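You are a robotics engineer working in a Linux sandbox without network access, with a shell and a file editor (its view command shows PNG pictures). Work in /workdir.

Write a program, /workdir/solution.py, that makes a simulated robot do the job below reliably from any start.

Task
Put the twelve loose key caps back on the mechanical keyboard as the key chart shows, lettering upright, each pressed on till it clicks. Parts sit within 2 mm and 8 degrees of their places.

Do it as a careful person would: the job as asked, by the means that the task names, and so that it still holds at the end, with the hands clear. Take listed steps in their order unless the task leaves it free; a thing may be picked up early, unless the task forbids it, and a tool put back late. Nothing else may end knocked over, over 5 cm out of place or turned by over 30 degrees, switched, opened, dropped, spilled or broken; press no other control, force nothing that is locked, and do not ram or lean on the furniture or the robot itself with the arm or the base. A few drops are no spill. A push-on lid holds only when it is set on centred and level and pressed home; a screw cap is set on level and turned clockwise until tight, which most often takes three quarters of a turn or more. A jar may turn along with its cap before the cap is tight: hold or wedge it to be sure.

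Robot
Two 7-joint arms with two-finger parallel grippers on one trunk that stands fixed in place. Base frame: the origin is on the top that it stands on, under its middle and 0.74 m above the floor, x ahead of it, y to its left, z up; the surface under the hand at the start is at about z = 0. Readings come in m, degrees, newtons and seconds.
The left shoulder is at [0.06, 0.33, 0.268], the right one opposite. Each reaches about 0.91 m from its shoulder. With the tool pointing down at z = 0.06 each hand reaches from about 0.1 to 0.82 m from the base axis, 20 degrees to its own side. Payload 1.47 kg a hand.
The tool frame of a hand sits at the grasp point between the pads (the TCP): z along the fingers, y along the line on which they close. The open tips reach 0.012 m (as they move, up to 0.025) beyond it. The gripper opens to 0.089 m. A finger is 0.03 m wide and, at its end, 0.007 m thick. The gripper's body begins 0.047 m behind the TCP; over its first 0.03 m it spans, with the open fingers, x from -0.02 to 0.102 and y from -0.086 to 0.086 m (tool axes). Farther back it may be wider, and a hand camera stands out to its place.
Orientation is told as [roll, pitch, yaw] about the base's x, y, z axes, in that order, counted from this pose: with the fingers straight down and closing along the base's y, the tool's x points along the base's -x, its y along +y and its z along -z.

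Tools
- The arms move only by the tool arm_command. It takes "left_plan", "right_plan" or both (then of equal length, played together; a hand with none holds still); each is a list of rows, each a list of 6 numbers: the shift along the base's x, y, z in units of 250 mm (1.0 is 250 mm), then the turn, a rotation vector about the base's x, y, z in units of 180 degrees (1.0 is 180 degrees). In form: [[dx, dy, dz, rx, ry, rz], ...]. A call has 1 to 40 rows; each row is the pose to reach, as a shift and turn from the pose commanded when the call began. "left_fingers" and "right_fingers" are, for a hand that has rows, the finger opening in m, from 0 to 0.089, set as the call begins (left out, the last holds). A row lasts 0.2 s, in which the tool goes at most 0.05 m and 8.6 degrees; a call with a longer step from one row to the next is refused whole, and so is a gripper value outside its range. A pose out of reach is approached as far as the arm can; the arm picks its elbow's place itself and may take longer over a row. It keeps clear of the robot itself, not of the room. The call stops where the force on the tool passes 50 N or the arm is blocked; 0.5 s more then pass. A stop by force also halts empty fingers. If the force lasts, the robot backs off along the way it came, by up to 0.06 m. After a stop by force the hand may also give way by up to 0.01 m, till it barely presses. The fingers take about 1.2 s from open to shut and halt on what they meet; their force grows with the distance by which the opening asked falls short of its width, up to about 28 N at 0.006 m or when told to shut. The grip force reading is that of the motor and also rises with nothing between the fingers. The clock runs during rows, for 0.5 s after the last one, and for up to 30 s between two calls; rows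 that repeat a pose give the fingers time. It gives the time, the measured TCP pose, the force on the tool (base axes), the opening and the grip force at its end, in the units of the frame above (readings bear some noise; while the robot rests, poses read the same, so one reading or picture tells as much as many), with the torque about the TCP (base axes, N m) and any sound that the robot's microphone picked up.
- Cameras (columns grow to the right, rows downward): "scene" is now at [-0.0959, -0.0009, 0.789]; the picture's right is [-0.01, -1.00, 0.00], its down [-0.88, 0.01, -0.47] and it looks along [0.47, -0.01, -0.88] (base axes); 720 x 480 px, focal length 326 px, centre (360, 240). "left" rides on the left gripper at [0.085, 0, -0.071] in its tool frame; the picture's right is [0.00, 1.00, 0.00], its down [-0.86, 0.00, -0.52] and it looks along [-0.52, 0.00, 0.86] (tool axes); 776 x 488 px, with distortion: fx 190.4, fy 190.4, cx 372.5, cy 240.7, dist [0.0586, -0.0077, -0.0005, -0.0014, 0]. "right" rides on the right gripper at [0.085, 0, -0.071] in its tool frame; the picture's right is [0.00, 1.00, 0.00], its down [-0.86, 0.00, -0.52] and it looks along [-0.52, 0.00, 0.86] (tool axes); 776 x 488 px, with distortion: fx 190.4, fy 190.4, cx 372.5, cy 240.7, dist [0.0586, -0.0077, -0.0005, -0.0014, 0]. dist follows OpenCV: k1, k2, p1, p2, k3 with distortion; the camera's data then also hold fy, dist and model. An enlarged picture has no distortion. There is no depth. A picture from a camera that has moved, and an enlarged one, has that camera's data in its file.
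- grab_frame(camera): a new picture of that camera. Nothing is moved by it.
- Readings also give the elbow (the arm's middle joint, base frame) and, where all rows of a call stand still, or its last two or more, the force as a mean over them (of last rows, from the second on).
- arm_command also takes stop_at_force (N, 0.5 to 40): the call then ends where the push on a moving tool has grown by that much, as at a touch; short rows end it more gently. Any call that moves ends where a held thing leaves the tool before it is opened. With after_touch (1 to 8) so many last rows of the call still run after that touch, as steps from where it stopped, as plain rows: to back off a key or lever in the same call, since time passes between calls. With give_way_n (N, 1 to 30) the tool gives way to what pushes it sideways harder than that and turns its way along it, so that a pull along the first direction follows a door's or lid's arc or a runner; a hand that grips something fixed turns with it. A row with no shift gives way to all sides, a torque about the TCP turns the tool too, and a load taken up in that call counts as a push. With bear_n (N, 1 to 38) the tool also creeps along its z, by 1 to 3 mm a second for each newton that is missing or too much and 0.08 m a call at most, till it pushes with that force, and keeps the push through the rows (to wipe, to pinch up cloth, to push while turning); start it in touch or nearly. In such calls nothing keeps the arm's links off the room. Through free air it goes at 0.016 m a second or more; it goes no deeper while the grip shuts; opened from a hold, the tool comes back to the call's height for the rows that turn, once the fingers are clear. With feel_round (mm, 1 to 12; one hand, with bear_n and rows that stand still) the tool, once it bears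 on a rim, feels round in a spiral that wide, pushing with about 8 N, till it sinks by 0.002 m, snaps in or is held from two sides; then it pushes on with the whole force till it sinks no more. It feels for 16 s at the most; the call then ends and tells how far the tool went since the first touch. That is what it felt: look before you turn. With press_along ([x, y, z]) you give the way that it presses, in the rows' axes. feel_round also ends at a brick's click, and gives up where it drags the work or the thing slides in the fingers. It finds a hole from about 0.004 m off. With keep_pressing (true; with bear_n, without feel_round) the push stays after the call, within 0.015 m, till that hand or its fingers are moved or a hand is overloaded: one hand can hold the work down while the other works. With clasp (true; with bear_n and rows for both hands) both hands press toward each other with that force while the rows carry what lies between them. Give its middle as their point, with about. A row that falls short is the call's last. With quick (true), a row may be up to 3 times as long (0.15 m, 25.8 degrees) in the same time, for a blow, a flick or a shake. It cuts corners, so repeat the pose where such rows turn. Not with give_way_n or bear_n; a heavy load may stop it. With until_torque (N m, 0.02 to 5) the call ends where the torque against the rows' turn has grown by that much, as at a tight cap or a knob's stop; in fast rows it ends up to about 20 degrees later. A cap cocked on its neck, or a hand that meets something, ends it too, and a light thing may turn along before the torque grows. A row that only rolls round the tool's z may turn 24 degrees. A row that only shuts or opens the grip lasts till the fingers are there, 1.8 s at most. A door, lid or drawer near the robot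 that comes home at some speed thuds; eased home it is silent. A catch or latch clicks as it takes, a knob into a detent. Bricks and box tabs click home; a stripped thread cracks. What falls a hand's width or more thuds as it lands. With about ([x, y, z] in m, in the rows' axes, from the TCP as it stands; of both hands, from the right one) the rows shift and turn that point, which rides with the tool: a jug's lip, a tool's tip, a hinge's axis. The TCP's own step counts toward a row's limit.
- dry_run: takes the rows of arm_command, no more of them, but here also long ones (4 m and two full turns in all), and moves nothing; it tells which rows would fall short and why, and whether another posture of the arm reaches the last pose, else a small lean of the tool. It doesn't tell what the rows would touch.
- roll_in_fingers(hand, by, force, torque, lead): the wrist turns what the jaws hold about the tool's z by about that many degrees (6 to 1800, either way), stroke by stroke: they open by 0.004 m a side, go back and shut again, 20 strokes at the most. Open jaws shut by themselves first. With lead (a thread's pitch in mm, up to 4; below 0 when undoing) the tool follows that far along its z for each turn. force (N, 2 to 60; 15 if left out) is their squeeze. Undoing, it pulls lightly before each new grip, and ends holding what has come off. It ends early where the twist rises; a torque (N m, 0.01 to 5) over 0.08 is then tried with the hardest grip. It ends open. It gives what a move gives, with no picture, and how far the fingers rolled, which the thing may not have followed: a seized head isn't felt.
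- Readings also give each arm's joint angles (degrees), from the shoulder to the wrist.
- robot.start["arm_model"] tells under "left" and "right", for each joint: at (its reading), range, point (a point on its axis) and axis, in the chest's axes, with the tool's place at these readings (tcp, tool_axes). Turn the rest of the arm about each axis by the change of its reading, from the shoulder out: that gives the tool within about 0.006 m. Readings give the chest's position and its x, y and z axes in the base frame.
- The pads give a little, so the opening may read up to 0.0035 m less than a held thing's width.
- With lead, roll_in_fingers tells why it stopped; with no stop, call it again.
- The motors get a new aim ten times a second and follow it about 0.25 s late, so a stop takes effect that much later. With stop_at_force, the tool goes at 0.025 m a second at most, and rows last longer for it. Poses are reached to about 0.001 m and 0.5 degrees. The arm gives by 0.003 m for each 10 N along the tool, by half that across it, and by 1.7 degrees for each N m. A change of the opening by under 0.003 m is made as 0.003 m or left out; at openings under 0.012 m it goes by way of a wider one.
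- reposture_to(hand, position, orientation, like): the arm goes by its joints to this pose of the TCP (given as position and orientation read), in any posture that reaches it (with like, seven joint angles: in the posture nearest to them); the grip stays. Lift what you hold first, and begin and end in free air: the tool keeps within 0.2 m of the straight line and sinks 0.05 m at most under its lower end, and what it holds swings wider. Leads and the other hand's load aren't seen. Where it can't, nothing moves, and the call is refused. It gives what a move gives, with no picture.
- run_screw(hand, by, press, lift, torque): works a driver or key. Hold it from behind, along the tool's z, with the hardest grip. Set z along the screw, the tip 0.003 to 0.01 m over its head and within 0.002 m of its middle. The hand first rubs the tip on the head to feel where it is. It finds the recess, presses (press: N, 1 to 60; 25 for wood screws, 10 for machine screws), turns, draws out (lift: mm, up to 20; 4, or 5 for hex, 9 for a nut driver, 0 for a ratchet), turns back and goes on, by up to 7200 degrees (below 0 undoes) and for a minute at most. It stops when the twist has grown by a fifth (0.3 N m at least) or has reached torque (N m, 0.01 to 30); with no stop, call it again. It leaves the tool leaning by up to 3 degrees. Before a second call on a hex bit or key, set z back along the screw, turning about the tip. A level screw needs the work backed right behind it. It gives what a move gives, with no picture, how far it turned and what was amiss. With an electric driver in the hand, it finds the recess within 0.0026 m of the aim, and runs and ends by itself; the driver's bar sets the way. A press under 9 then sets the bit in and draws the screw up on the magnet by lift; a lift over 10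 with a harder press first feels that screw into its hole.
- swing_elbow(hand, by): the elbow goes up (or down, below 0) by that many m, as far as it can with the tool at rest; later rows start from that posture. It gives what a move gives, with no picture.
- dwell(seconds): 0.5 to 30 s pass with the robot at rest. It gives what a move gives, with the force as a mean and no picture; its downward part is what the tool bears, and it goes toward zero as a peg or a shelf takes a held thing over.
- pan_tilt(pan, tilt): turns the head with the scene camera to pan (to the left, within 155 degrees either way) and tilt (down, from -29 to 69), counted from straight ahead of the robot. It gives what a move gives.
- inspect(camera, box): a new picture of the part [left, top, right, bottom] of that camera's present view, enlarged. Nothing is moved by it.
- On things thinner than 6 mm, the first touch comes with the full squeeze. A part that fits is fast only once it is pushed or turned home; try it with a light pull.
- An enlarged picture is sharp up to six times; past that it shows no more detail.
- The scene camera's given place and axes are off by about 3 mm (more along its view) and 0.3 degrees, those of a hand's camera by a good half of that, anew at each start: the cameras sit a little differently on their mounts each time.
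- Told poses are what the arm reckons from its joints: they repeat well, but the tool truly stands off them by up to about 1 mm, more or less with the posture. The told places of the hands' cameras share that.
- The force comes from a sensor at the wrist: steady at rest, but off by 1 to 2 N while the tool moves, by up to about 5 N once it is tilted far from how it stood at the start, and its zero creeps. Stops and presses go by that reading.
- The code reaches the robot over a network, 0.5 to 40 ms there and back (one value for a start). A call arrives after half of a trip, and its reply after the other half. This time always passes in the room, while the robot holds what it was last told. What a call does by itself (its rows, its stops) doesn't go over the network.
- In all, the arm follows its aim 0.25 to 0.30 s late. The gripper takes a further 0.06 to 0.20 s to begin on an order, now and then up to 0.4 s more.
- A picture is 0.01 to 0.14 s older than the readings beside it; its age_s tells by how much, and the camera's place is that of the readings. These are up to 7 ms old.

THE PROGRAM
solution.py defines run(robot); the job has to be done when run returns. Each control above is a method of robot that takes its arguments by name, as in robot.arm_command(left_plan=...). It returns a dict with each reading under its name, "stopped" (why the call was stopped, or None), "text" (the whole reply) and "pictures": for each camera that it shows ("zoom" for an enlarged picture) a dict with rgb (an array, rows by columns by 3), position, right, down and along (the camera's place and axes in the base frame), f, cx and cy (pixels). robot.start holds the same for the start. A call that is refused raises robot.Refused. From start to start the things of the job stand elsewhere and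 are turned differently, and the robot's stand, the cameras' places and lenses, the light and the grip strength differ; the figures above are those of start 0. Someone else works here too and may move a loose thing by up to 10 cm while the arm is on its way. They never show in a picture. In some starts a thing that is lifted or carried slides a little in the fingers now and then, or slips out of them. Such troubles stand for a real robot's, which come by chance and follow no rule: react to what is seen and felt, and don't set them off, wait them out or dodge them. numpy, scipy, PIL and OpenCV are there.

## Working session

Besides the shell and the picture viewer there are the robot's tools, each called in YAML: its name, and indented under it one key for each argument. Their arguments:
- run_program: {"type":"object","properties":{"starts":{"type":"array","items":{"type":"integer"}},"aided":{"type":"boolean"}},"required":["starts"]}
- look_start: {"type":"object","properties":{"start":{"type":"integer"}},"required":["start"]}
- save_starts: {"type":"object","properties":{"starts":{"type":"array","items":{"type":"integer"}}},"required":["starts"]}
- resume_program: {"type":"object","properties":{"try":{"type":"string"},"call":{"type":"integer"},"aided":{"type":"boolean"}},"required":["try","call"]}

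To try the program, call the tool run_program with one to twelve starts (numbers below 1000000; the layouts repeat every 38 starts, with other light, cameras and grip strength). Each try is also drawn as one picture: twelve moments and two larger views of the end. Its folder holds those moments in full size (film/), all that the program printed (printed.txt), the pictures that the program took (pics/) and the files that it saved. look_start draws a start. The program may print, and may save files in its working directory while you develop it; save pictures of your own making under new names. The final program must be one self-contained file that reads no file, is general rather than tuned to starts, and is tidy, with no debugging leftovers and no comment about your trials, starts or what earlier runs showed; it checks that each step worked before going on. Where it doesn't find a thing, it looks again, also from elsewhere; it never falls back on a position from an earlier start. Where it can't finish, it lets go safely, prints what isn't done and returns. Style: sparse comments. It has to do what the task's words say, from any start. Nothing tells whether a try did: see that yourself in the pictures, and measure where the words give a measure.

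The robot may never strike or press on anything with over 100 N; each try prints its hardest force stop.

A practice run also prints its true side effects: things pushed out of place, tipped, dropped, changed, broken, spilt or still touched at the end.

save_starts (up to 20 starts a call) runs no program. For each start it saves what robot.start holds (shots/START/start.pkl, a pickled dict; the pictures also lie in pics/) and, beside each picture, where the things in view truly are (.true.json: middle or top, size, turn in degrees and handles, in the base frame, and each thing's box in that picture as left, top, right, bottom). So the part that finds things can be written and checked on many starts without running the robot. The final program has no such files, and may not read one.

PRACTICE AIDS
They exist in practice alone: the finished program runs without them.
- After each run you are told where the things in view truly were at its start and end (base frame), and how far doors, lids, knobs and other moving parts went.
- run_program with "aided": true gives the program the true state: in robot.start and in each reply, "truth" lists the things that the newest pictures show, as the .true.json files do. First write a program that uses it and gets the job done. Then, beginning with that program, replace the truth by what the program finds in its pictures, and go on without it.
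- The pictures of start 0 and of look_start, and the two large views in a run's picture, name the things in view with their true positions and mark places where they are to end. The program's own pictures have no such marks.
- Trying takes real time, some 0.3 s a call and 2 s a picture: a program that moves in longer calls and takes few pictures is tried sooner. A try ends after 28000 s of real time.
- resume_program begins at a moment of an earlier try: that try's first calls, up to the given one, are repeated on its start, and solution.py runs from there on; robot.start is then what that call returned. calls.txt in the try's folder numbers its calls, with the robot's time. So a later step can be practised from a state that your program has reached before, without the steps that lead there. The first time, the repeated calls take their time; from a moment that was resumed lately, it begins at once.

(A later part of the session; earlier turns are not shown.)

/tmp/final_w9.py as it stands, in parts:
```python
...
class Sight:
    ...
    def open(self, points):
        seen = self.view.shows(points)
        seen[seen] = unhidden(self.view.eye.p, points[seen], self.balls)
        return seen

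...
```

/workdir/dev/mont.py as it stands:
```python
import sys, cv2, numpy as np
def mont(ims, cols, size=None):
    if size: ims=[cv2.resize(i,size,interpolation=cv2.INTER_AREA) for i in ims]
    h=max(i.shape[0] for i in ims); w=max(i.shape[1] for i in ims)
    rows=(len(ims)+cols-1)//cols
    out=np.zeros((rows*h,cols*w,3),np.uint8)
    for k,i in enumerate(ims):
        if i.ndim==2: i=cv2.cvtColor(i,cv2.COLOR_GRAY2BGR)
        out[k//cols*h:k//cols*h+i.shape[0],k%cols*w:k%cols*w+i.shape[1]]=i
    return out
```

run_program:
  starts: [188,189,190,191,192,195,197,198,199,200,202,206]

```text
start 188: the program ran to its end; ended at 612 s after 570 calls; force stops 0; side effects: none; picture: runs/058_start188/film.png
truly, at the start (base frame, m): key cap middle [0.105, 0.234, 0.006], turned -43.0 degrees; key cap middle [0.263, 0.16, 0.006], turned -114.0 degrees; key cap middle [0.196, -0.436, 0.006], turned -67.0 degrees; key cap middle [0.296, -0.448, 0.006], turned 111.0 degrees; key cap middle [0.086, -0.207, 0.006], turned -67.0 degrees; key cap middle [0.244, 0.2, 0.006], turned -160.0 degrees; key cap middle [0.236, -0.385, 0.006], turned -7.0 degrees; key cap middle [0.083, -0.119, 0.006], turned 64.0 degrees; key cap middle [0.095, 0.18, 0.006], turned 68.0 degrees; key cap middle [0.27, 0.069, 0.006], turned -148.0 degrees; key cap middle [0.353, -0.489, 0.006], turned -31.0 degrees; key cap middle [0.376, -0.312, 0.006], turned -138.0 degrees; key chart middle [0.468, -0.044, 0.089], turned -99.0 degrees; mechanical keyboard middle [0.23, -0.15, 0.018], turned -90.0 degrees
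truly, at the end (base frame, m): key cap middle [0.285, -0.024, 0.03], turned -90.0 degrees; key cap middle [0.285, -0.043, 0.03], turned -90.0 degrees; key cap middle [0.285, -0.062, 0.03], turned -90.0 degrees; key cap middle [0.285, -0.081, 0.03], turned -90.0 degrees; key cap middle [0.285, -0.11, 0.03], turned -90.0 degrees; key cap middle [0.285, -0.129, 0.03], turned -90.0 degrees; key cap middle [0.285, -0.148, 0.03], turned -90.0 degrees; key cap middle [0.285, -0.167, 0.03], turned -90.0 degrees; key cap middle [0.285, -0.195, 0.03], turned -91.0 degrees; key cap middle [0.285, -0.214, 0.03], turned -90.0 degrees; key cap middle [0.285, -0.234, 0.03], turned -90.0 degrees; key cap middle [0.285, -0.253, 0.03], turned -90.0 degrees
All twelve caps are on.

start 189: the program ran to its end; ended at 563 s after 529 calls; force stops 0; side effects: none; picture: runs/058_start189/film.png
truly, at the start (base frame, m): key cap middle [0.28, 0.0, 0.006], turned 3.0 degrees; key cap middle [0.205, -0.046, 0.006], turned -111.0 degrees; key cap middle [0.395, -0.522, 0.006], turned 29.0 degrees; key cap middle [0.1, -0.648, 0.006], turned -26.0 degrees; key cap middle [0.207, -0.663, 0.006], turned -65.0 degrees; key cap middle [0.329, -0.052, 0.006], turned -124.0 degrees; key cap middle [0.277, -0.524, 0.006], turned -72.0 degrees; key cap middle [0.109, -0.18, 0.006], turned 114.0 degrees; key cap middle [0.074, -0.076, 0.006], turned 132.0 degrees; key cap middle [0.232, -0.086, 0.006], turned -168.0 degrees; key cap middle [0.351, -0.705, 0.006], turned 121.0 degrees; key cap middle [0.272, -0.679, 0.006], turned -24.0 degrees; key chart middle [0.54, -0.262, 0.089], turned -71.0 degrees; mechanical keyboard middle [0.28, -0.3, 0.018], turned -90.0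 degrees
truly, at the end (base frame, m): key cap middle [0.334, -0.173, 0.03], turned -90.0 degrees; key cap middle [0.334, -0.192, 0.03], turned -90.0 degrees; key cap middle [0.334, -0.211, 0.03], turned -90.0 degrees; key cap middle [0.334, -0.23, 0.03], turned -90.0 degrees; key cap middle [0.334, -0.259, 0.03], turned -90.0 degrees; key cap middle [0.334, -0.278, 0.03], turned -90.0 degrees; key cap middle [0.334, -0.297, 0.03], turned -90.0 degrees; key cap middle [0.334, -0.316, 0.03], turned -90.0 degrees; key cap middle [0.334, -0.345, 0.03], turned -90.0 degrees; key cap middle [0.334, -0.364, 0.03], turned -90.0 degrees; key cap middle [0.334, -0.383, 0.03], turned -90.0 degrees; key cap middle [0.334, -0.402, 0.03], turned -90.0 degrees
All twelve caps are on.

start 190: the program ran to its end; ended at 2878 s after 2444 calls; force stops 1, the hardest at 141 N; side effects: none; picture: runs/058_start190/film.png
truly, at the start (base frame, m): key cap middle [0.181, 0.348, 0.006], turned -142.0 degrees; key cap middle [0.151, 0.257, 0.006], turned -92.0 degrees; key cap middle [0.126, -0.268, 0.006], turned 178.0 degrees; key cap middle [0.033, -0.155, 0.006], turned -111.0 degrees; key cap middle [0.052, -0.219, 0.006], turned 22.0 degrees; key cap middle [0.29, 0.37, 0.006], turned 106.0 degrees; key cap middle [0.124, -0.208, 0.006], turned 115.0 degrees; key cap middle [0.002, 0.161, 0.006], turned -6.0 degrees; key cap middle [-0.054, 0.267, 0.006], turned -69.0 degrees; key cap middle [0.224, 0.314, 0.006], turned 15.0 degrees; key cap middle [0.284, -0.261, 0.006], turned 7.0 degrees; key cap middle [0.287, 0.03, 0.006], turned -62.0 degrees; key chart middle [0.432, 0.037, 0.089], turned -95.0 degrees; colour ink cartridge middle [0.221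, 0.749, 0.11], turned -90.0 degrees; black ink cartridge middle [0.221, 0.776, 0.11], turned -90.0 degrees; inkjet printer middle [0.24, 0.76, 0.063], turned -90.0 degrees
truly, at the end (base frame, m): key cap middle [0.235, 0.177, 0.03], turned -90.0 degrees; key cap middle [0.142, 0.253, 0.006], turned -105.0 degrees; key cap middle [0.235, 0.138, 0.03], turned -90.0 degrees; key cap middle [0.235, 0.119, 0.03], turned -90.0 degrees; key cap middle [0.235, 0.091, 0.03], turned -90.0 degrees; key cap middle [0.235, 0.072, 0.03], turned -90.0 degrees; key cap middle [0.235, 0.053, 0.03], turned -90.0 degrees; key cap middle [0.235, 0.034, 0.03], turned -90.0 degrees; key cap middle [-0.015, -0.056, 0.008], turned -159.0 degrees; key cap middle [0.235, -0.014, 0.03], turned -90.0 degrees; key cap middle [0.235, -0.033, 0.03], turned -90.0 degrees; key cap middle [0.235, -0.052, 0.03], turned -90.0 degrees
no cap is between the fingers
a cap slipped out of the fingers
a cap is not where it was
a cap is not where it was
a cap is not where it was
a cap is not where it was
stopped in row 6 (left hand): the held thing left the tool; the commanded pose is now the measured one
the right arm finds no way
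stopped (right hand): the force on the tool passed its limit at 141 N (the readings are from after the stop); the commanded pose is now the measured one
Not done: F2, F9 not on the keyboard.

start 191: the program ran to its end; ended at 704 s after 629 calls; force stops 0; side effects: none; picture: runs/058_start191/film.png
truly, at the start (base frame, m): key cap middle [0.161, 0.273, 0.006], turned 32.0 degrees; key cap middle [0.121, 0.103, 0.006], turned -97.0 degrees; key cap middle [0.187, -0.397, 0.006], turned 76.0 degrees; key cap middle [0.226, -0.409, 0.006], turned -118.0 degrees; key cap middle [0.026, -0.172, 0.006], turned 105.0 degrees; key cap middle [0.315, 0.193, 0.006], turned 31.0 degrees; key cap middle [0.192, -0.256, 0.006], turned -97.0 degrees; key cap middle [0.032, 0.174, 0.006], turned -102.0 degrees; key cap middle [0.132, 0.187, 0.006], turned 95.0 degrees; key cap middle [0.244, 0.251, 0.006], turned -67.0 degrees; key cap middle [0.276, -0.452, 0.006], turned 67.0 degrees; key cap middle [0.242, -0.312, 0.006], turned -74.0 degrees; key chart middle [0.43, -0.108, 0.089], turned -85.0 degrees; mechanical keyboard middle [0.23, -0.05, 0.018], turned -90.0 degrees
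truly, at the end (base frame, m): key cap middle [0.285, 0.076, 0.03], turned -90.0 degrees; key cap middle [0.285, 0.057, 0.03], turned -90.0 degrees; key cap middle [0.285, 0.038, 0.03], turned -90.0 degrees; key cap middle [0.285, 0.019, 0.03], turned -91.0 degrees; key cap middle [0.285, -0.01, 0.03], turned -90.0 degrees; key cap middle [0.285, -0.029, 0.03], turned -90.0 degrees; key cap middle [0.285, -0.048, 0.03], turned -90.0 degrees; key cap middle [0.285, -0.067, 0.03], turned -90.0 degrees; key cap middle [0.285, -0.095, 0.03], turned -90.0 degrees; key cap middle [0.285, -0.114, 0.03], turned -90.0 degrees; key cap middle [0.285, -0.133, 0.03], turned -90.0 degrees; key cap middle [0.285, -0.152, 0.03], turned -90.0 degrees
a cap is not where it was
a cap slipped out of the fingers
All twelve caps are on.

start 192: the program ran to its end; ended at 656 s after 588 calls; force stops 0; side effects: none; picture: runs/058_start192/film.png
truly, at the start (base frame, m): key cap middle [0.191, 0.413, 0.006], turned 140.0 degrees; key cap middle [0.33, 0.19, 0.006], turned -114.0 degrees; key cap middle [0.35, -0.295, 0.006], turned -33.0 degrees; key cap middle [0.116, -0.171, 0.006], turned 14.0 degrees; key cap middle [-0.013, -0.183, 0.006], turned -168.0 degrees; key cap middle [0.222, 0.25, 0.006], turned 154.0 degrees; key cap middle [0.162, -0.27, 0.006], turned 128.0 degrees; key cap middle [-0.001, 0.249, 0.006], turned 50.0 degrees; key cap middle [0.289, 0.314, 0.006], turned -72.0 degrees; key cap middle [0.432, 0.174, 0.006], turned -106.0 degrees; key cap middle [0.224, -0.408, 0.006], turned -49.0 degrees; key cap middle [0.368, -0.119, 0.006], turned 20.0 degrees; colour ink cartridge middle [0.271, 0.699, 0.11], turned -90.0 degrees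; black ink cartridge middle [0.271, 0.726, 0.11], turned -90.0 degrees; clogged print head middle [0.266, 0.71, 0.095], turned -90.0 degrees; key chart middle [0.496, -0.075, 0.089], turned -89.0 degrees
truly, at the end (base frame, m): key cap middle [0.285, 0.126, 0.03], turned -90.0 degrees; key cap middle [0.285, 0.107, 0.03], turned -90.0 degrees; key cap middle [0.285, 0.088, 0.03], turned -90.0 degrees; key cap middle [0.285, 0.069, 0.03], turned -90.0 degrees; key cap middle [0.285, 0.041, 0.03], turned -90.0 degrees; key cap middle [0.285, 0.022, 0.03], turned -90.0 degrees; key cap middle [0.285, 0.002, 0.03], turned -90.0 degrees; key cap middle [0.285, -0.017, 0.03], turned -90.0 degrees; key cap middle [0.285, -0.045, 0.03], turned -90.0 degrees; key cap middle [0.285, -0.064, 0.03], turned -90.0 degrees; key cap middle [0.285, -0.083, 0.03], turned -89.0 degrees; key cap middle [0.285, -0.102, 0.03], turned -90.0 degrees
All twelve caps are on.

start 195: the program ran to its end; ended at 811 s after 717 calls; force stops 0; side effects: none; picture: runs/058_start195/film.png
truly, at the start (base frame, m): key cap middle [0.235, 0.353, 0.006], turned -172.0 degrees; key cap middle [0.168, 0.29, 0.006], turned 165.0 degrees; key cap middle [0.263, -0.256, 0.006], turned -90.0 degrees; key cap middle [0.02, -0.227, 0.006], turned 100.0 degrees; key cap middle [0.031, -0.087, 0.006], turned -98.0 degrees; key cap middle [0.403, 0.301, 0.006], turned 43.0 degrees; key cap middle [0.322, -0.04, 0.006], turned -109.0 degrees; key cap middle [-0.009, 0.245, 0.006], turned 7.0 degrees; key cap middle [0.04, 0.255, 0.006], turned 96.0 degrees; key cap middle [0.329, 0.157, 0.006], turned 169.0 degrees; key cap middle [0.143, -0.282, 0.006], turned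 -145.0 degrees; key cap middle [0.28, -0.115, 0.006], turned -141.0 degrees; key chart middle [0.44, 0.043, 0.089], turned -88.0 degrees
truly, at the end (base frame, m): key cap middle [0.234, 0.177, 0.03], turned -90.0 degrees; key cap middle [0.234, 0.158, 0.03], turned -89.0 degrees; key cap middle [0.234, 0.139, 0.03], turned -90.0 degrees; key cap middle [0.234, 0.12, 0.03], turned -90.0 degrees; key cap middle [0.234, 0.092, 0.03], turned -90.0 degrees; key cap middle [0.234, 0.073, 0.03], turned -90.0 degrees; key cap middle [0.234, 0.054, 0.03], turned -90.0 degrees; key cap middle [0.234, 0.035, 0.03], turned -90.0 degrees; key cap middle [0.234, 0.006, 0.03], turned -90.0 degrees; key cap middle [0.234, -0.013, 0.03], turned -90.0 degrees; key cap middle [0.235, -0.032, 0.03], turned -90.0 degrees; key cap middle [0.235, -0.051, 0.03], turned -89.0 degrees
the right hand cannot go on from there
the right hand does not reach
the left hand does not reach
the left hand cannot go on from there
All twelve caps are on.

start 197: the program ran to its end; ended at 693 s after 602 calls; force stops 0; side effects: none; picture: runs/058_start197/film.png
truly, at the start (base frame, m): key cap middle [0.271, 0.399, 0.006], turned -38.0 degrees; key cap middle [0.294, 0.26, 0.006], turned 72.0 degrees; key cap middle [0.343, -0.233, 0.006], turned 75.0 degrees; key cap middle [0.011, -0.219, 0.006], turned -77.0 degrees; key cap middle [0.121, -0.096, 0.006], turned 54.0 degrees; key cap middle [0.472, 0.285, 0.006], turned -179.0 degrees; key cap middle [0.066, -0.197, 0.006], turned -11.0 degrees; key cap middle [0.182, 0.277, 0.006], turned 103.0 degrees; key cap middle [0.019, 0.237, 0.006], turned 4.0 degrees; key cap middle [0.413, 0.291, 0.006], turned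 -53.0 degrees; key cap middle [0.336, -0.167, 0.006], turned -141.0 degrees; key cap middle [0.166, -0.188, 0.006], turned -70.0 degrees; key chart middle [0.482, 0.028, 0.089], turned -92.0 degrees; mechanical keyboard middle [0.23, 0.05, 0.018], turned -90.0 degrees; colour ink cartridge middle [0.271, 0.749, 0.11], turned -90.0 degrees; inkjet printer middle [0.29, 0.76, 0.063], turned -90.0 degrees
truly, at the end (base frame, m): key cap middle [0.285, 0.176, 0.03], turned -90.0 degrees; key cap middle [0.285, 0.157, 0.03], turned -90.0 degrees; key cap middle [0.285, 0.138, 0.03], turned -90.0 degrees; key cap middle [0.285, 0.119, 0.03], turned -90.0 degrees; key cap middle [0.285, 0.09, 0.03], turned -90.0 degrees; key cap middle [0.285, 0.071, 0.03], turned -90.0 degrees; key cap middle [0.285, 0.052, 0.03], turned -90.0 degrees; key cap middle [0.285, 0.033, 0.03], turned -90.0 degrees; key cap middle [0.285, 0.004, 0.03], turned -90.0 degrees; key cap middle [0.285, -0.015, 0.03], turned -90.0 degrees; key cap middle [0.285, -0.034, 0.03], turned -90.0 degrees; key cap middle [0.285, -0.053, 0.03], turned -90.0 degrees
All twelve caps are on.

start 198: the program ran to its end; ended at 622 s after 585 calls; force stops 0; side effects: none; picture: runs/058_start198/film.png
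truly, at the start (base frame, m): key cap middle [0.184, 0.305, 0.006], turned -109.0 degrees; key cap middle [0.332, 0.27, 0.006], turned 51.0 degrees; key cap middle [0.192, -0.316, 0.006], turned -157.0 degrees; key cap middle [0.139, -0.171, 0.006], turned 129.0 degrees; key cap middle [-0.041, -0.064, 0.006], turned 140.0 degrees; key cap middle [0.287, 0.431, 0.006], turned 146.0 degrees; key cap middle [0.161, -0.215, 0.006], turned -128.0 degrees; key cap middle [0.016, 0.084, 0.006], turned -118.0 degrees; key cap middle [0.187, 0.373, 0.006], turned 71.0 degrees; key cap middle [0.342, 0.208, 0.006], turned 105.0 degrees; key cap middle [0.295, -0.194, 0.006], turned -160.0 degrees; key cap middle [0.319, -0.261, 0.006], turned 166.0 degrees; key chart middle [0.457, 0.126, 0.089], turned -91.0 degrees; mechanical keyboard middle [0.23, 0.05, 0.018], turned -90.0 degrees
truly, at the end (base frame, m): key cap middle [0.285, 0.176, 0.03], turned -90.0 degrees; key cap middle [0.285, 0.157, 0.03], turned -90.0 degrees; key cap middle [0.285, 0.138, 0.03], turned -90.0 degrees; key cap middle [0.285, 0.119, 0.03], turned -90.0 degrees; key cap middle [0.285, 0.09, 0.03], turned -90.0 degrees; key cap middle [0.285, 0.071, 0.03], turned -91.0 degrees; key cap middle [0.285, 0.052, 0.03], turned -90.0 degrees; key cap middle [0.285, 0.033, 0.03], turned -90.0 degrees; key cap middle [0.285, 0.005, 0.03], turned -90.0 degrees; key cap middle [0.285, -0.014, 0.03], turned -90.0 degrees; key cap middle [0.285, -0.034, 0.03], turned -90.0 degrees; key cap middle [0.285, -0.053, 0.03], turned -90.0 degrees
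the left hand does not reach
the left hand does not reach
the right hand does not reach
All twelve caps are on.

start 199: the program ran to its end; ended at 505 s after 495 calls; force stops 0; side effects: none; picture: runs/058_start199/film.png
truly, at the start (base frame, m): key cap middle [0.199, -0.032, 0.006], turned 132.0 degrees; key cap middle [0.372, -0.108, 0.006], turned -95.0 degrees; key cap middle [0.22, -0.626, 0.006], turned 106.0 degrees; key cap middle [0.305, -0.777, 0.006], turned -58.0 degrees; key cap middle [0.097, -0.632, 0.006], turned 31.0 degrees; key cap middle [0.277, -0.041, 0.006], turned -87.0 degrees; key cap middle [0.381, -0.584, 0.006], turned -52.0 degrees; key cap middle [0.182, -0.339, 0.006], turned -91.0 degrees; key cap middle [0.21, -0.154, 0.006], turned -130.0 degrees; key cap middle [0.385, -0.343, 0.006], turned -90.0 degrees; key cap middle [0.331, -0.608, 0.006], turned 8.0 degrees; key cap middle [0.401, -0.694, 0.006], turned 163.0 degrees; colour ink cartridge middle [0.321, 0.299, 0.11], turned -90.0 degrees; black ink cartridge middle [0.321, 0.326, 0.11], turned -90.0 degrees; clogged print head middle [0.316, 0.31, 0.095], turned -90.0 degrees; inkjet printer middle [0.34, 0.31, 0.063], turned -90.0 degrees
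truly, at the end (base frame, m): key cap middle [0.334, -0.273, 0.03], turned -89.0 degrees; key cap middle [0.334, -0.292, 0.03], turned -90.0 degrees; key cap middle [0.334, -0.311, 0.03], turned -90.0 degrees; key cap middle [0.335, -0.331, 0.03], turned -90.0 degrees; key cap middle [0.335, -0.359, 0.03], turned -90.0 degrees; key cap middle [0.335, -0.378, 0.03], turned -90.0 degrees; key cap middle [0.335, -0.397, 0.03], turned -90.0 degrees; key cap middle [0.335, -0.416, 0.03], turned -90.0 degrees; key cap middle [0.335, -0.445, 0.03], turned -90.0 degrees; key cap middle [0.335, -0.464, 0.03], turned -90.0 degrees; key cap middle [0.335, -0.483, 0.03], turned -90.0 degrees; key cap middle [0.335, -0.502, 0.03], turned -90.0 degrees
a cap is not where it was
All twelve caps are on.

start 200: the program ran to its end; ended at 650 s after 591 calls; force stops 0; side effects: none; picture: runs/058_start200/film.png
truly, at the start (base frame, m): key cap middle [0.312, 0.355, 0.006], turned -53.0 degrees; key cap middle [0.214, 0.298, 0.006], turned -179.0 degrees; key cap middle [0.15, -0.167, 0.006], turned -113.0 degrees; key cap middle [0.096, -0.217, 0.006], turned 51.0 degrees; key cap middle [0.08, -0.055, 0.006], turned 61.0 degrees; key cap middle [0.171, 0.381, 0.006], turned 135.0 degrees; key cap middle [0.332, -0.099, 0.006], turned -96.0 degrees; key cap middle [0.066, 0.159, 0.006], turned 38.0 degrees; key cap middle [0.334, 0.171, 0.006], turned -92.0 degrees; key cap middle [0.187, -0.216, 0.006], turned 71.0 degrees; key cap middle [0.369, 0.033, 0.006], turned 66.0 degrees; key chart middle [0.498, 0.11, 0.089], turned -98.0 degrees; mechanical keyboard middle [0.23, 0.05, 0.018], turned -90.0 degrees
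truly, at the end (base frame, m): key cap middle [0.285, 0.176, 0.03], turned -90.0 degrees; key cap middle [0.285, 0.157, 0.03], turned -90.0 degrees; key cap middle [0.285, 0.138, 0.03], turned -90.0 degrees; key cap middle [0.285, 0.119, 0.03], turned -90.0 degrees; key cap middle [0.285, 0.09, 0.03], turned -90.0 degrees; key cap middle [0.285, 0.071, 0.03], turned -90.0 degrees; key cap middle [0.285, 0.052, 0.03], turned -90.0 degrees; key cap middle [0.285, 0.033, 0.03], turned -90.0 degrees; key cap middle [0.285, 0.005, 0.03], turned -90.0 degrees; key cap middle [0.285, -0.014, 0.03], turned -90.0 degrees; key cap middle [0.285, -0.033, 0.03], turned -90.0 degrees; key cap middle [0.285, -0.052, 0.03], turned -90.0 degrees
All twelve caps are on.

start 202: the program ran to its end; ended at 2779 s after 2525 calls; force stops 2, the hardest at 182 N; side effects: none; picture: runs/058_start202/film.png
truly, at the start (base frame, m): key cap middle [0.355, 0.291, 0.006], turned 114.0 degrees; key cap middle [0.309, 0.185, 0.006], turned -86.0 degrees; key cap middle [0.22, -0.471, 0.006], turned 170.0 degrees; key cap middle [0.17, -0.303, 0.006], turned -2.0 degrees; key cap middle [0.105, -0.255, 0.006], turned 58.0 degrees; key cap middle [0.43, 0.188, 0.006], turned 123.0 degrees; key cap middle [0.231, -0.302, 0.006], turned -135.0 degrees; key cap middle [0.113, -0.092, 0.006], turned -161.0 degrees; key cap middle [-0.032, 0.274, 0.006], turned -86.0 degrees; key cap middle [0.288, 0.235, 0.006], turned -146.0 degrees; key cap middle [0.313, -0.364, 0.006], turned -25.0 degrees; key cap middle [0.281, -0.308, 0.006], turned 147.0 degrees; key chart middle [0.475, -0.125, 0.089], turned -96.0 degrees; mechanical keyboard middle [0.23, -0.05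, 0.018], turned -90.0 degrees
truly, at the end (base frame, m): key cap middle [0.281, 0.076, 0.03], turned -90.0 degrees; key cap middle [0.281, 0.057, 0.03], turned -90.0 degrees; key cap middle [0.281, 0.038, 0.03], turned -90.0 degrees; key cap middle [0.281, 0.019, 0.03], turned -90.0 degrees; key cap middle [0.281, -0.009, 0.03], turned -90.0 degrees; key cap middle [0.281, -0.028, 0.03], turned -90.0 degrees; key cap middle [0.282, -0.047, 0.03], turned -90.0 degrees; key cap middle [0.282, -0.066, 0.03], turned -90.0 degrees; key cap middle [0.068, 0.252, 0.008], turned -98.0 degrees; key cap middle [0.282, -0.114, 0.03], turned -90.0 degrees; key cap middle [0.282, -0.133, 0.03], turned -89.0 degrees; key cap middle [0.282, -0.152, 0.03], turned -90.0 degrees
a cap slipped out of the fingers
a cap slipped out of the fingers
a cap slipped out of the fingers
stopped (left hand): the force on the tool passed its limit at 182 N (the readings are from after the stop); the commanded pose is now the measured one
no clear way for the right arm
no clear way for the right arm
a cap slipped out of the fingers
no cap is between the fingers
stopped (right hand): the force on the tool passed its limit at 153 N (the readings are from after the stop); the commanded pose is now the measured one
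Not done: F9 not on the keyboard.

start 206: the program ran to its end; ended at 543 s after 496 calls; force stops 0; side effects: none; picture: runs/058_start206/film.png
truly, at the start (base frame, m): key cap middle [0.165, -0.076, 0.006], turned 159.0 degrees; key cap middle [0.388, -0.214, 0.006], turned 37.0 degrees; key cap middle [0.471, -0.66, 0.006], turned 118.0 degrees; key cap middle [0.161, -0.61, 0.006], turned 119.0 degrees; key cap middle [0.17, -0.416, 0.006], turned -105.0 degrees; key cap middle [0.292, -0.188, 0.006], turned -164.0 degrees; key cap middle [0.31, -0.629, 0.006], turned 1.0 degrees; key cap middle [0.195, -0.168, 0.006], turned -150.0 degrees; key cap middle [0.119, -0.106, 0.006], turned 80.0 degrees; key cap middle [0.379, -0.113, 0.006], turned 67.0 degrees; key cap middle [0.363, -0.623, 0.006], turned -169.0 degrees; key cap middle [0.411, -0.536, 0.006], turned -77.0 degrees; colour ink cartridge middle [0.321, 0.299, 0.11], turned -90.0 degrees; black ink cartridge middle [0.321, 0.326, 0.11], turned -90.0 degrees; clogged print head middle [0.316, 0.31, 0.095], turned -90.0 degrees; inkjet printer middle [0.34, 0.31, 0.063], turned -90.0 degrees
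truly, at the end (base frame, m): key cap middle [0.335, -0.274, 0.03], turned -90.0 degrees; key cap middle [0.335, -0.293, 0.03], turned -90.0 degrees; key cap middle [0.335, -0.312, 0.03], turned -90.0 degrees; key cap middle [0.335, -0.331, 0.03], turned -90.0 degrees; key cap middle [0.335, -0.359, 0.03], turned -89.0 degrees; key cap middle [0.335, -0.379, 0.03], turned -90.0 degrees; key cap middle [0.335, -0.398, 0.03], turned -90.0 degrees; key cap middle [0.335, -0.417, 0.03], turned -90.0 degrees; key cap middle [0.335, -0.445, 0.03], turned -90.0 degrees; key cap middle [0.335, -0.464, 0.03], turned -90.0 degrees; key cap middle [0.335, -0.483, 0.03], turned -90.0 degrees; key cap middle [0.335, -0.502, 0.03], turned -90.0 degrees
All twelve caps are on.
```

```bash
cd /workdir; python3 - <<'E'
import glob,os,cv2,sys
sys.path.insert(0,'dev')
from mont import mont
ims=[]
for d in sorted(glob.glob('runs/057_start*'))[:6]:
    f=sorted(glob.glob(d+'/pics/*_zoom.png'),key=lambda f:int(os.path.basename(f).split('_')[0]))[-1]
    im=cv2.imread(f); cv2.putText(im,d[9:],(5,22),0,.8,(0,255,255),2); ims.append(im)
cv2.imwrite('/tmp/a.png',mont(ims,3,(520,327)))
E
md5sum solution.py
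```

```text
05b0aa06d0ac07f8d17ee9ca64716419  solution.py
```

View /tmp/a.png

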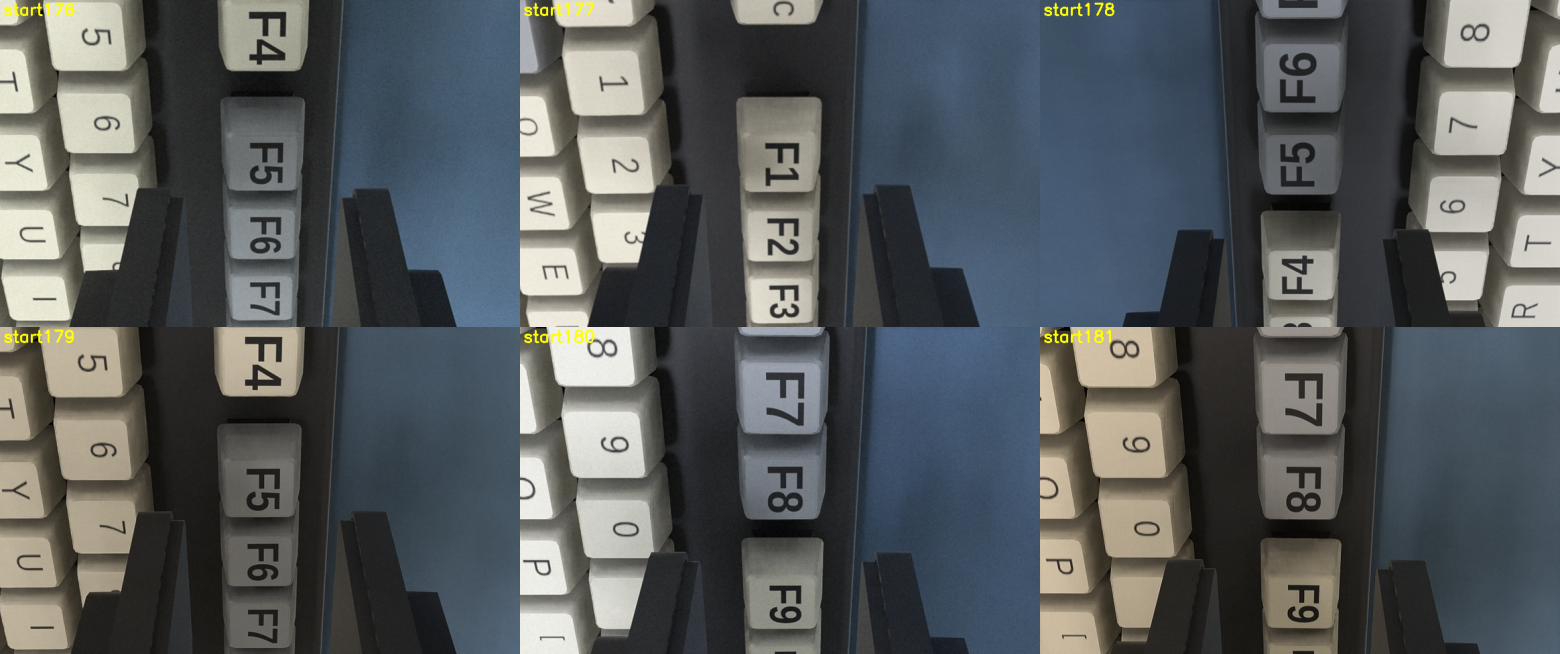

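View /workdir/runs/058_start190/film.png

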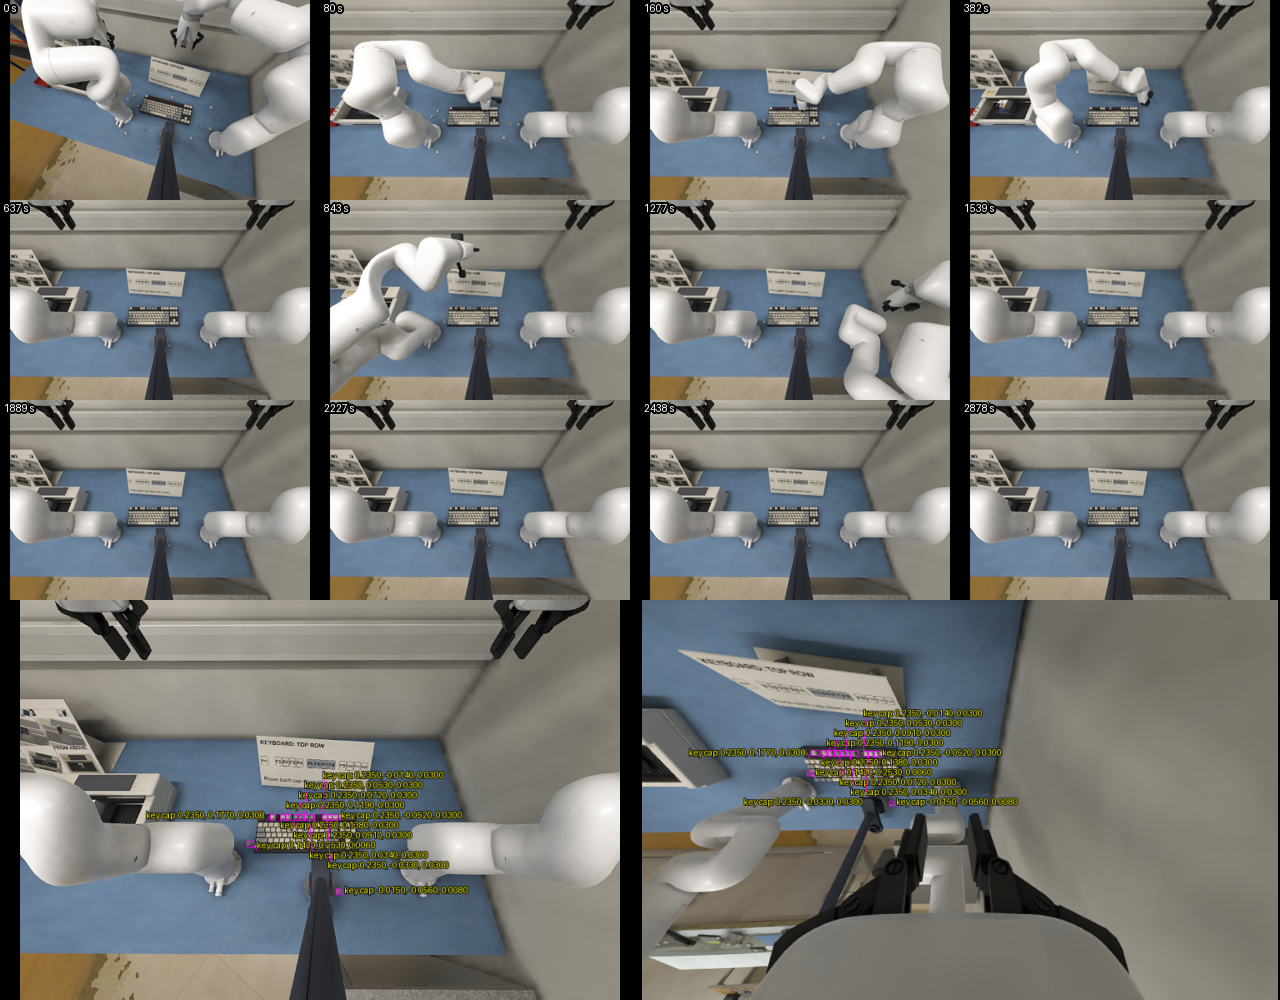

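```bash
cd /workdir; cat > dev/seq.py <<'E'
import sys,glob
L=[l.split() for l in open(glob.glob(f'/workdir/runs/{sys.argv[1]}/calls.txt')[0])]
lo,hi=int(sys.argv[2]),int(sys.argv[3])
t=0; line=''
for n,s,_,name in L:
    d=float(s)-t; t=float(s)
    if not lo<=int(n)<=hi: continue
    if name=='arm_command': line+=' a'
    elif name=='reposture_to':
        if not line.endswith('R'): print(line); line=f'{n} t{t:.0f} '
        line+='R'
    elif name=='inspect': line+='i'
    elif name=='grab_frame': line+='g'
    elif name=='dry_run': line+='d'
    else: line+=' '+name
print(line)
E
python3 dev/seq.py 058_start190 1 2444 | sed 's/ a/a/g' | paste - - - | cut -c1-200 | head -70; cat src/p7_lost.py src/p6_close.py; sed -n 283,300p src/p9_job.py
```

```text
 pan_tiltgaag	6 t8 Ri	8 t12 Rigggiiiiiiiiiiii
25 t18 RRdiiaaaaaaaaaia	41 t34 RRdiiaaaaiaaaaaaaaaaaaaaaia	68 t60 Rdiigii
75 t62 Rdiiaaaaaia	86 t75 Rdiaaaaiaaaaaaaaaaaaaia	109 t97 RRRdiiaaaia
120 t111 RRdiiaiaaaaaaaaaaaaaai	142 t132 RRRRdiaaaaaaia	156 t152 Rdiaiaaaaaaaaaaaaaaia
177 t173 RRRRdiiaaaaaaaaia	194 t194 Rdaaaaa	201 t205 Rdiiaaaia
210 t216 Rdiaia	216 t220 RRdaaaaa	224 t230 Rdiiaaaaaaaaaia
239 t244 RRdiaaaaiaaaaaaaaaaaaaaaaaaia	268 t277 RRdiaaaaaaaaaia	283 t293 RRRRRdaaaaa
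294 t309 Rdiaaaaaaia	305 t321 Rdiaiaaaaaaaaaaaaaaia	326 t342 RRdiaaaaaaaa
338 t358 RRagggiiiiia	350 t371 RRdiaaaaia	360 t382 Rdaaaaa
367 t393 Rdiaaaaaaia	378 t404 RRdiaaiaaaaaaaaaaaaaia	400 t431 RRRdiaaaaaaia
413 t450 RRRRdaaaaa	423 t464 Rdiaaaaaaia	434 t478 Rdiaiaaaaaaaaaaaaaaia
455 t500 RRRRRRRRdiaaaaaaaia	474 t529 RRRRRRRRaa	484 t547 Rgggiiiiia
494 t557 RRRdiaaaaaaaaia	509 t573 RRRdaaaaa	518 t588 RRdiaaaia
527 t598 Rdiaaaaiaaaaaaaaaaaaaia	550 t622 RRdigiiiaaa	561 t633 RRRgggiiiiia
573 t645 Rdiaaaia	581 t654 Rdaaaaa	588 t665 RRRdiaaaia
598 t678 RRdiaaaaiaaaaaaaaaaaaaaaia	624 t705 RRRRRRdig	633 t726 RRRRRaagggiiiiiia
650 t743 RRRdigiiaaa	661 t755 RRgggiiiii	671 t763 Rdg
674 t767 RRdg	678 t772 Rdg	681 t774 RRdgi
686 t778 Rdg	689 t780 RRdgiiiia	698 t786 RRRRRRRdigiia
711 t803 RRRRdigii	720 t813 RRRRRdigii	730 t824 RRRRdigia
739 t836 RRdiga	745 t842 RRRRRRRRRRRdigia	761 t863 RRRRRRRdigiia
774 t882 RRRRdigia	783 t890 RRRRRRRRdigi	795 t909 RRRRRdgiiiia
807 t921 RRRRRRRRRRRRRdigi	824 t944 RRRRRRRRRRRRRRRRRdigi	845 t970 RRRRRRRRRRRdiga
860 t986 RRRRRRdiga	870 t999 RRRRRRRRRdig	882 t1018 RRRRRRdg
890 t1035 RRdgiiiiiia	901 t1042 RRdigii	908 t1046 RRdiga
914 t1055 RRRRdigiiia	925 t1069 RRRRRRRdiga	936 t1084 RRRRRRdiga
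946 t1097 RRRRRRdigii	957 t1112 RRdgii	963 t1118 RRdig
968 t1126 RRRdgi	974 t1131 RRRdigi	981 t1137 RRRRdgiia
990 t1147 RRRdigi	997 t1154 RRdgiiii	1005 t1159 RRdigia
1012 t1163 RRRRdigi	1020 t1174 RRRRdg	1026 t1185 Rdgiiia
1033 t1190 RRRRRdiga	1042 t1201 RRRRRRRdigiia	1055 t1216 RRRRRdigi
1064 t1226 RRRRdgi	1071 t1237 RRRRdig	1078 t1244 RRRRdgia
1086 t1254 RRRRRRdigii	1097 t1265 RRRRRdg	1104 t1276 RRdg
1108 t1280 RRRRRdg	1115 t1290 RRRRRRdg	1123 t1302 RRdgi
1128 t1308 RRdg	1132 t1313 RRRRRdgi	1140 t1322 RRRRRdig
1148 t1332 RRdgi	1153 t1338 RRRdig	1159 t1345 RRRdgiia
1167 t1352 RRRRRRdigi	1177 t1363 RRRRRdigiiiiia	1191 t1375 RRRdiga
1198 t1384 Rdigi	1203 t1389 RRRRRRdigi	1213 t1398 RRRRRRRRRdgii
1226 t1414 RRRRRdig	1234 t1428 RRRRRRaagggiiiiiia	1252 t1449 RRdigiiiaaa
1263 t1460 RRgggiiiii	1273 t1469 Rdg	1276 t1473 RRdg
1280 t1480 Rdg	1283 t1482 Rdg	1286 t1484 Rdgi
1290 t1488 RRRdgi	1296 t1492 RRdgia	1302 t1500 RRRRdigiia
1312 t1510 Rdigia	1318 t1516 Rdigi	1323 t1519 RRRRdgiia
1332 t1530 RRRdig	1338 t1535 RRRRdgia	1346 t1547 RRdig
1351 t1551 RRRdgiiiiia	1362 t1561 RRdigiii	1370 t1565 RRdiga
1376 t1572 RRRRRRRRRRRdigia	1392 t1593 RRRRRRRRRRdigiiia	1409 t1615 RRRRRRdiga
1419 t1630 RRRRdig	1426 t1641 Rdgi	1430 t1644 RRdig
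1435 t1649 RRRRdgii	1443 t1658 RRdigi	1449 t1663 RRdgiiii
1457 t1668 RRdigii	1464 t1674 RRRdg	1469 t1686 RRdg
1473 t1691 RRdg	1477 t1695 RRRdg	1482 t1702 RRdgia
1488 t1709 RRRRdigi	1496 t1716 RRRRRRdigia	1507 t1730 RRRRRdig
1515 t1738 RRRdg	1520 t1744 RRRRRRdg	1528 t1752 RRRRRdg
1535 t1762 RRdgia	1541 t1768 RRRRdig	1548 t1774 RRRdg
1553 t1783 RRRdgia	1560 t1792 RRRRRRdig	1569 t1802 RRdgii
1575 t1807 RRRRdig	1582 t1815 RRRdig	1588 t1821 RRRdgi
1594 t1826 RRRRRRRdigiii	1607 t1840 RRRRRRRRRRdgii	1621 t1857 RRRRRRRdig
1631 t1874 RRRRRRRRaagggiiiiiia	1651 t1898 RRdigiiiaaa	1662 t1909 RRRgggiiiii
1673 t1921 Rdgi	1677 t1925 Rdgi	1681 t1931 Rdgi
1685 t1933 Rdg	1688 t1936 Rdg	1691 t1938 RRdgiiia
1699 t1944 RRRRRRRRRRRRRRRRRdig	1719 t1978 RRRRRRRRRRRdgiiii	1736 t1996 RRRdigiiia
1746 t2004 RRRRRRdigii	1757 t2015 RRRRRdigi	1766 t2029 RRRRRRRdgiii
1778 t2047 RRRRRRRRRRRRRdigia	1796 t2076 RRRRRRRRRRRRRRRRRRdigiiia	1821 t2099 RRRRRdigiii
1832 t2112 RRRRRRRRRdigi	1845 t2133 RRRRRRRdig	1855 t2153 RRdgi
1860 t2159 RRRdig	1866 t2167 RRRRRdgiia	1876 t2177 RRRRdigi
1884 t2187 RRRRRRRdia	1894 t2207 Rdiaaaaaaaaa	1906 t2222 RRRRgggiiiiiia
1920 t2235 RRRRRdig	1928 t2245 RRRRaa	1934 t2253 RRRRgggiiiii
1946 t2264 Rdgiiiiia	1955 t2270 RRdigiia	1963 t2276 RRRRRRRRRdiga
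1976 t2295 RRRRRRRRRRRRdigiia	1994 t2319 RRRRRRRdig	2004 t2331 RRRdig
2010 t2339 RRRRdgiii	2019 t2352 RRRRRRRdigi	2030 t2367 RRRRRdigi
2039 t2378 RRRRRRRRRRRRdigiia	2057 t2398 RRRRRRdig	2066 t2407 Rdig


# ---------------------------------------------------------------- caps that have fallen

@dataclass(eq=False)
class Cap:
    pose: Pose  # on the desk, z up; a cap on its side has its top toward x
    number: int = None
    score: float = 0.0
    tilt: float = None  # None for a spot that may or may not be a cap
    tries: int = 0

    def doubt(self):
        self.number, self.tilt, self.score = None, None, 0.0


@functools.cache
def cap_corners(tilt):
    ring = np.array([(a * x, b * y, 0) for a in (-1, 1) for b in (-1, 1) for x, y in ((1, 0.92), (0.92, 1))]) / 2
    corners = np.r_[ring * CAP_WIDTH, ring * TOP_WIDTH + TOP] @ turn("y", tilt).T
    return corners - [(corners[:, 0].min() + corners[:, 0].max()) / 2, 0, corners[:, 2].min()]


def silhouette(cells, shape):
    hull = cv2.convexHull(np.rint(cells * 16).astype(np.int32))
    return cv2.fillConvexPoly(np.zeros(shape, np.uint8), hull, 255, cv2.LINE_AA, 4) / np.float32(255)


def match_outline(view, guess, reach):
    """The way of resting whose outline stands out best from the desk, within reach of the guessed cap."""
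    cell, half, eye = 0.0003, 55, view.eye.p
    middle = guess.pose.world(TOP / 2)
    screen = Pose(middle, Rotation.align_vectors([middle - eye], [UP])[0].as_matrix())
    steps = span(reach + half * cell, cell)
    blue = view.sample(screen.world(grid(steps, steps)), blueness(view))
    mask = np.clip((np.float32(np.percentile(blue, 75)) - blue - 0.1) / 0.2, 0, 1)
    soft = max(0.0007, 1.5 * view.grain(middle)) / cell
    matches = []
    for tilt, turns in ((UPRIGHT, span(45, 5)), (INVERTED, span(45, 5)), (ON_SIDE, span(180, 5))):
        for by in turns:
            pose = guess.pose * Pose.flat(0, 0, by)
            corners = screen.local(pose.world(cap_corners(tilt)))
            cells = corners[:, :2] / (1 + corners[:, 2:] / norm(middle - eye)) / cell + half
            shape = silhouette(cells, (2 * half + 1,) * 2)
            edge = shape - cv2.GaussianBlur(shape, (0, 0), soft)
            _, score, _, at = cv2.minMaxLoc(cv2.matchTemplate(mask, edge / edge[edge > 0].sum(), cv2.TM_CCORR))
            ray = screen.world([*steps[np.array(at) + half], 0]) - eye
            shift = eye + ray * (middle[2] - eye[2]) / ray[2] - middle
            expected = tilt == guess.tilt and abs(by) < 8
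            matches.append(Cap(pose.shifted(shift), None, score + 0.04 * expected, tilt))
    return max(matches, key=lambda match: match.score)


def keyboard_heights(points, seated):
    """How high the keyboard stands at these points of its own axes."""
    x, y = points[..., 0] / PITCH + 9.125, points[..., 1] / PITCH
    heights = np.where((np.abs(points[..., :2]) < CASE[:2] / 2).all(-1), CASE[2], 0.0)
    off_stem = np.maximum(np.abs(points[..., :1] - SLOT_X).min(-1), np.abs(points[..., 1] - ROW_Y))
    heights[off_stem < 0.0075] = SLIDER_Z
    heights[off_stem < 0.003] = STEM_TOP
    for row, begin, end, _ in key_blocks(seated):
        heights[(x > begin + 0.1) & (x < end - 0.1) & (np.abs(y - row) < 0.4)] = KEY_TOP
    return heights


class Change:
    """For each place on the keyboard, the share of a cap's area that differs between two pictures from one camera."""

    CELL = 0.0005
    POINTS = grid(span(0.2, CELL), span(0.09, CELL), KEY_TOP)

    def __init__(self, before, now, keyboard, seated_since):
        stems = find_stems(before, keyboard)
        if len(stems):
            keyboard = keyboard.shifted(keyboard.R @ np.median(stems - nearest_slots(stems)[1], 0))
        self.eye, points = keyboard.local(now.eye.p), keyboard.world(self.POINTS)
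        old, new = (cv2.GaussianBlur(np.sqrt(view.sample(points, view.gray)), (0, 0), 1.2) for view in (before, now))
        size = new.shape[::-1]
        shift = cv2.phaseCorrelate(old.copy(), new.copy(), cv2.createHanningWindow(size, cv2.CV_32F))[0]
        old = cv2.warpAffine(old, np.c_[np.eye(2), np.clip(shift, -8, 8)], size, borderMode=cv2.BORDER_REPLICATE)
        old *= np.median(new / (old + 0.01))
        apart = np.maximum(new - cv2.dilate(old, disc(1)), cv2.erode(old, disc(1)) - new)
        counts = np.ones_like(old)
        for number in seated_since:
            corners = cap_corners(UPRIGHT) * 1.2 + [SLOT_X[number - 1], ROW_Y, SEAT_Z - 0.001]
            counts *= 1 - silhouette(self.cells(corners), old.shape)
        area = disc(20) / disc(20).sum()
        changed = cv2.filter2D(np.clip(apart / 0.5 - 0.4, 0, 1) * counts, -1, area)
        self.share = changed / np.maximum(cv2.filter2D(counts, -1, area), 0.7)

    def cells(self, points):
        rays = points - self.eye
        flat = self.eye + rays * (KEY_TOP - self.eye[2]) / rays[..., 2:]
        return np.float32((flat - self.POINTS[0, 0])[..., :2] / self.CELL)


def find_stray(changes, seated):
    """The point on which a cap lies on the keyboard, in the keyboard's axes; None if none shows."""
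    changes = [change for change in changes if np.median(change.share) < 0.1]
    points = grid(span(CASE[0] / 2, 0.001), span(CASE[1] / 2, 0.001))
    support = cv2.erode(cv2.dilate(keyboard_heights(points, seated), disc(7)), disc(9))
    best, foot = 0.5, None
    for lift in (0.005, 0.008, 0.011):
        points[..., 2] = support + lift
        votes = [cv2.remap(change.share, change.cells(points), None, cv2.INTER_LINEAR) for change in changes]
        votes = cv2.GaussianBlur(sum(votes, np.zeros_like(support)) / max(len(changes), 2), (0, 0), 2)
        note("   vote", lift, len(changes), votes.max(), points.reshape(-1, 3)[votes.argmax()])
        if votes.max() > best:
            best, foot = votes.max(), points.reshape(-1, 3)[votes.argmax()] - UP * lift
    return foot


# ---------------------------------------------------------------- close looks with a hand's camera

# Outline of a finger in mm, y from its pad: end, end, outward.
FINGER_EDGES = [
    ((14.4, 3, 24.4), (14.4, 6.6, 24.4), (0, 0, 1.5)),
    ((14.4, 7.5, 22.6), (14.4, 7.5, 7.6), (0, 1, 0)),
    ((14.4, 8.2, 5.8), (14.4, 10.4, 5.8), (0, 0, 1.5)),
    ((14.4, 11.5, 3.6), (14.4, 11.5, -3.4), (0, 1, 0)),
    ((10.4, 0, 24.1), (-7.6, 0, 24.1), (0, -1, 0)),
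]


def finger_outline(width):
    """Points on both fingers' edges and their outward directions, in the tool's axes."""
    points = np.concatenate([np.linspace(a, b, 8) for a, b, _ in FINGER_EDGES]) / 1000 + [0, width / 2, 0]
    outward = np.repeat([edge[2] for edge in FINGER_EDGES], 8, 0)
    return np.r_[points, points * [1, -1, 1]], np.r_[outward, outward * [1, -1, 1]]


def camera_error(view, tool, width):
    """How far the camera stands from its supposed place, by the fingers, and the share of their outline seen."""
    points, outward = finger_outline(width)
    points, outward, error = tool.world(points), outward @ tool.R.T, np.zeros(3)
    for reach, step, gap, gain in ((0.008, 0.0008, 0.0007, 3), (0.001, 0.0002, 0.0002, 0.3),
                                   (0.0002, 0.00005, 0.00012, 0.3)):
        errors = error + np.array(list(itertools.product(span(reach, step), repeat=3)))
        seen = points - errors[:, None]
        dark = view.shade(points - error - 0.001 * outward).mean() + 10
        contrast = (view.shade(seen + gap * outward) - view.shade(seen - gap * outward)) / dark
        best = np.tanh(gain * contrast).sum(1).argmax()
        error = errors[best]
    return error, (contrast[best] > 0.08).mean()


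def slot_pose(keyboard, number):
    return keyboard * Pose.flat(SLOT_X[number - 1], ROW_Y, 0, SEAT_Z)


def nearest_slots(points):
    """Numbers and middles of the stems that are nearest to these points of the keyboard's axes."""
    index = np.abs(points[:, :1] - SLOT_X).argmin(1)
    return index + 1, np.c_[SLOT_X[index], np.tile([ROW_Y, SLIDER_Z], (len(index), 1))]


def find_stems(view, keyboard):
    """Middles of the red switch stems that show along the F row, in the keyboard's axes."""
    cell = float(np.clip(view.grain(keyboard.world([0, ROW_Y, SLIDER_Z])), 0.0002, 0.0003))
    local = grid(span(0.17, cell), span(0.025, cell) + ROW_Y, SLIDER_Z)
    points = keyboard.world(local)
    rgb = cv2.GaussianBlur(view.sample(points).astype(np.float32), (0, 0), 1)
    shown = view.shows(points)
    red = (rgb[..., 0] - np.maximum(rgb[..., 1], rgb[..., 2]) > 0.25 * rgb[..., 0] + 4) & shown
    red = cv2.morphologyEx(red.astype(np.uint8), cv2.MORPH_CLOSE, disc(round(0.001 / cell)))
    labels, _ = ndimage.label(ndimage.binary_fill_holes(red))
    cut = set(labels[cv2.erode(shown.astype(np.uint8), disc(1), borderValue=0) == 0])
    stems = []
    for label, box in enumerate(ndimage.find_objects(labels), 1):
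        blob = local[box][labels[box] == label]
        if label not in cut and 28e-6 < len(blob) * cell ** 2 < 90e-6 and 0.006 < np.ptp(blob[:, 0]) < 0.013:
            stems.append(blob.mean(0))
    return np.reshape(stems, (-1, 3))


def fit_row(view, keyboard, empty):
    """The keyboard's pose by the stems in view, and the numbers of their slots; None if they don't fit."""
    stems = find_stems(view, keyboard)
    rays = keyboard.world(stems) - view.eye.p
    steep = norm(rays[:, :2]) < -0.85 * rays[:, 2]
    stems, rays = stems[steep], rays[steep]
    numbers, slots = nearest_slots(stems)
    if not len(stems) or not set(numbers) <= set(empty) or norm(stems - slots).max() > 0.008:
        return None
    pivot = Pose(slots.mean(0) * [1, 1, 0], np.eye(3))

    def moved(x):
        return keyboard * pivot * Pose.flat(x[0] * 0.005, x[1] * 0.005, x[3] * 0.5, x[2] * 0.001) * pivot.inverse()

    def misfit(x):
        to_slots = moved(x).world(slots) - view.eye.p
        return np.r_[(to_slots - rays * to_slots[:, 2:] / rays[:, 2:])[:, :2].ravel() / 0.00015, x]

    fit = least_squares(misfit, np.zeros(4))
    return (moved(fit.x), set(numbers)) if np.abs(fit.fun[:-4]).max() < 6 else None
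            first = -2
        else:
            first = -1 if self.likely(cap) and self.unaccounted() > 0 else 6 - cap.score
        return first + cap.tries // 4

    def choose(self):
        """The next cap, its grip and the visit that picks it up."""
        ranks = {cap: self.rank(cap) for cap in self.caps if cap.tries < MOST_TRIES}
        for rank in sorted(set(ranks.values())):
            caps = [cap for cap in ranks if ranks[cap] == rank]
            plans = [plan for cap in caps for hand in HANDS for plan in self.direct_plans(hand, cap) if plan[0] < 700]
            for cap in caps:
                plans = plans or self.other_plans(cap)
            if plans:
                return min(plans, key=lambda plan: plan[0])[1:]
        return None

    # -- picking up and putting down
```

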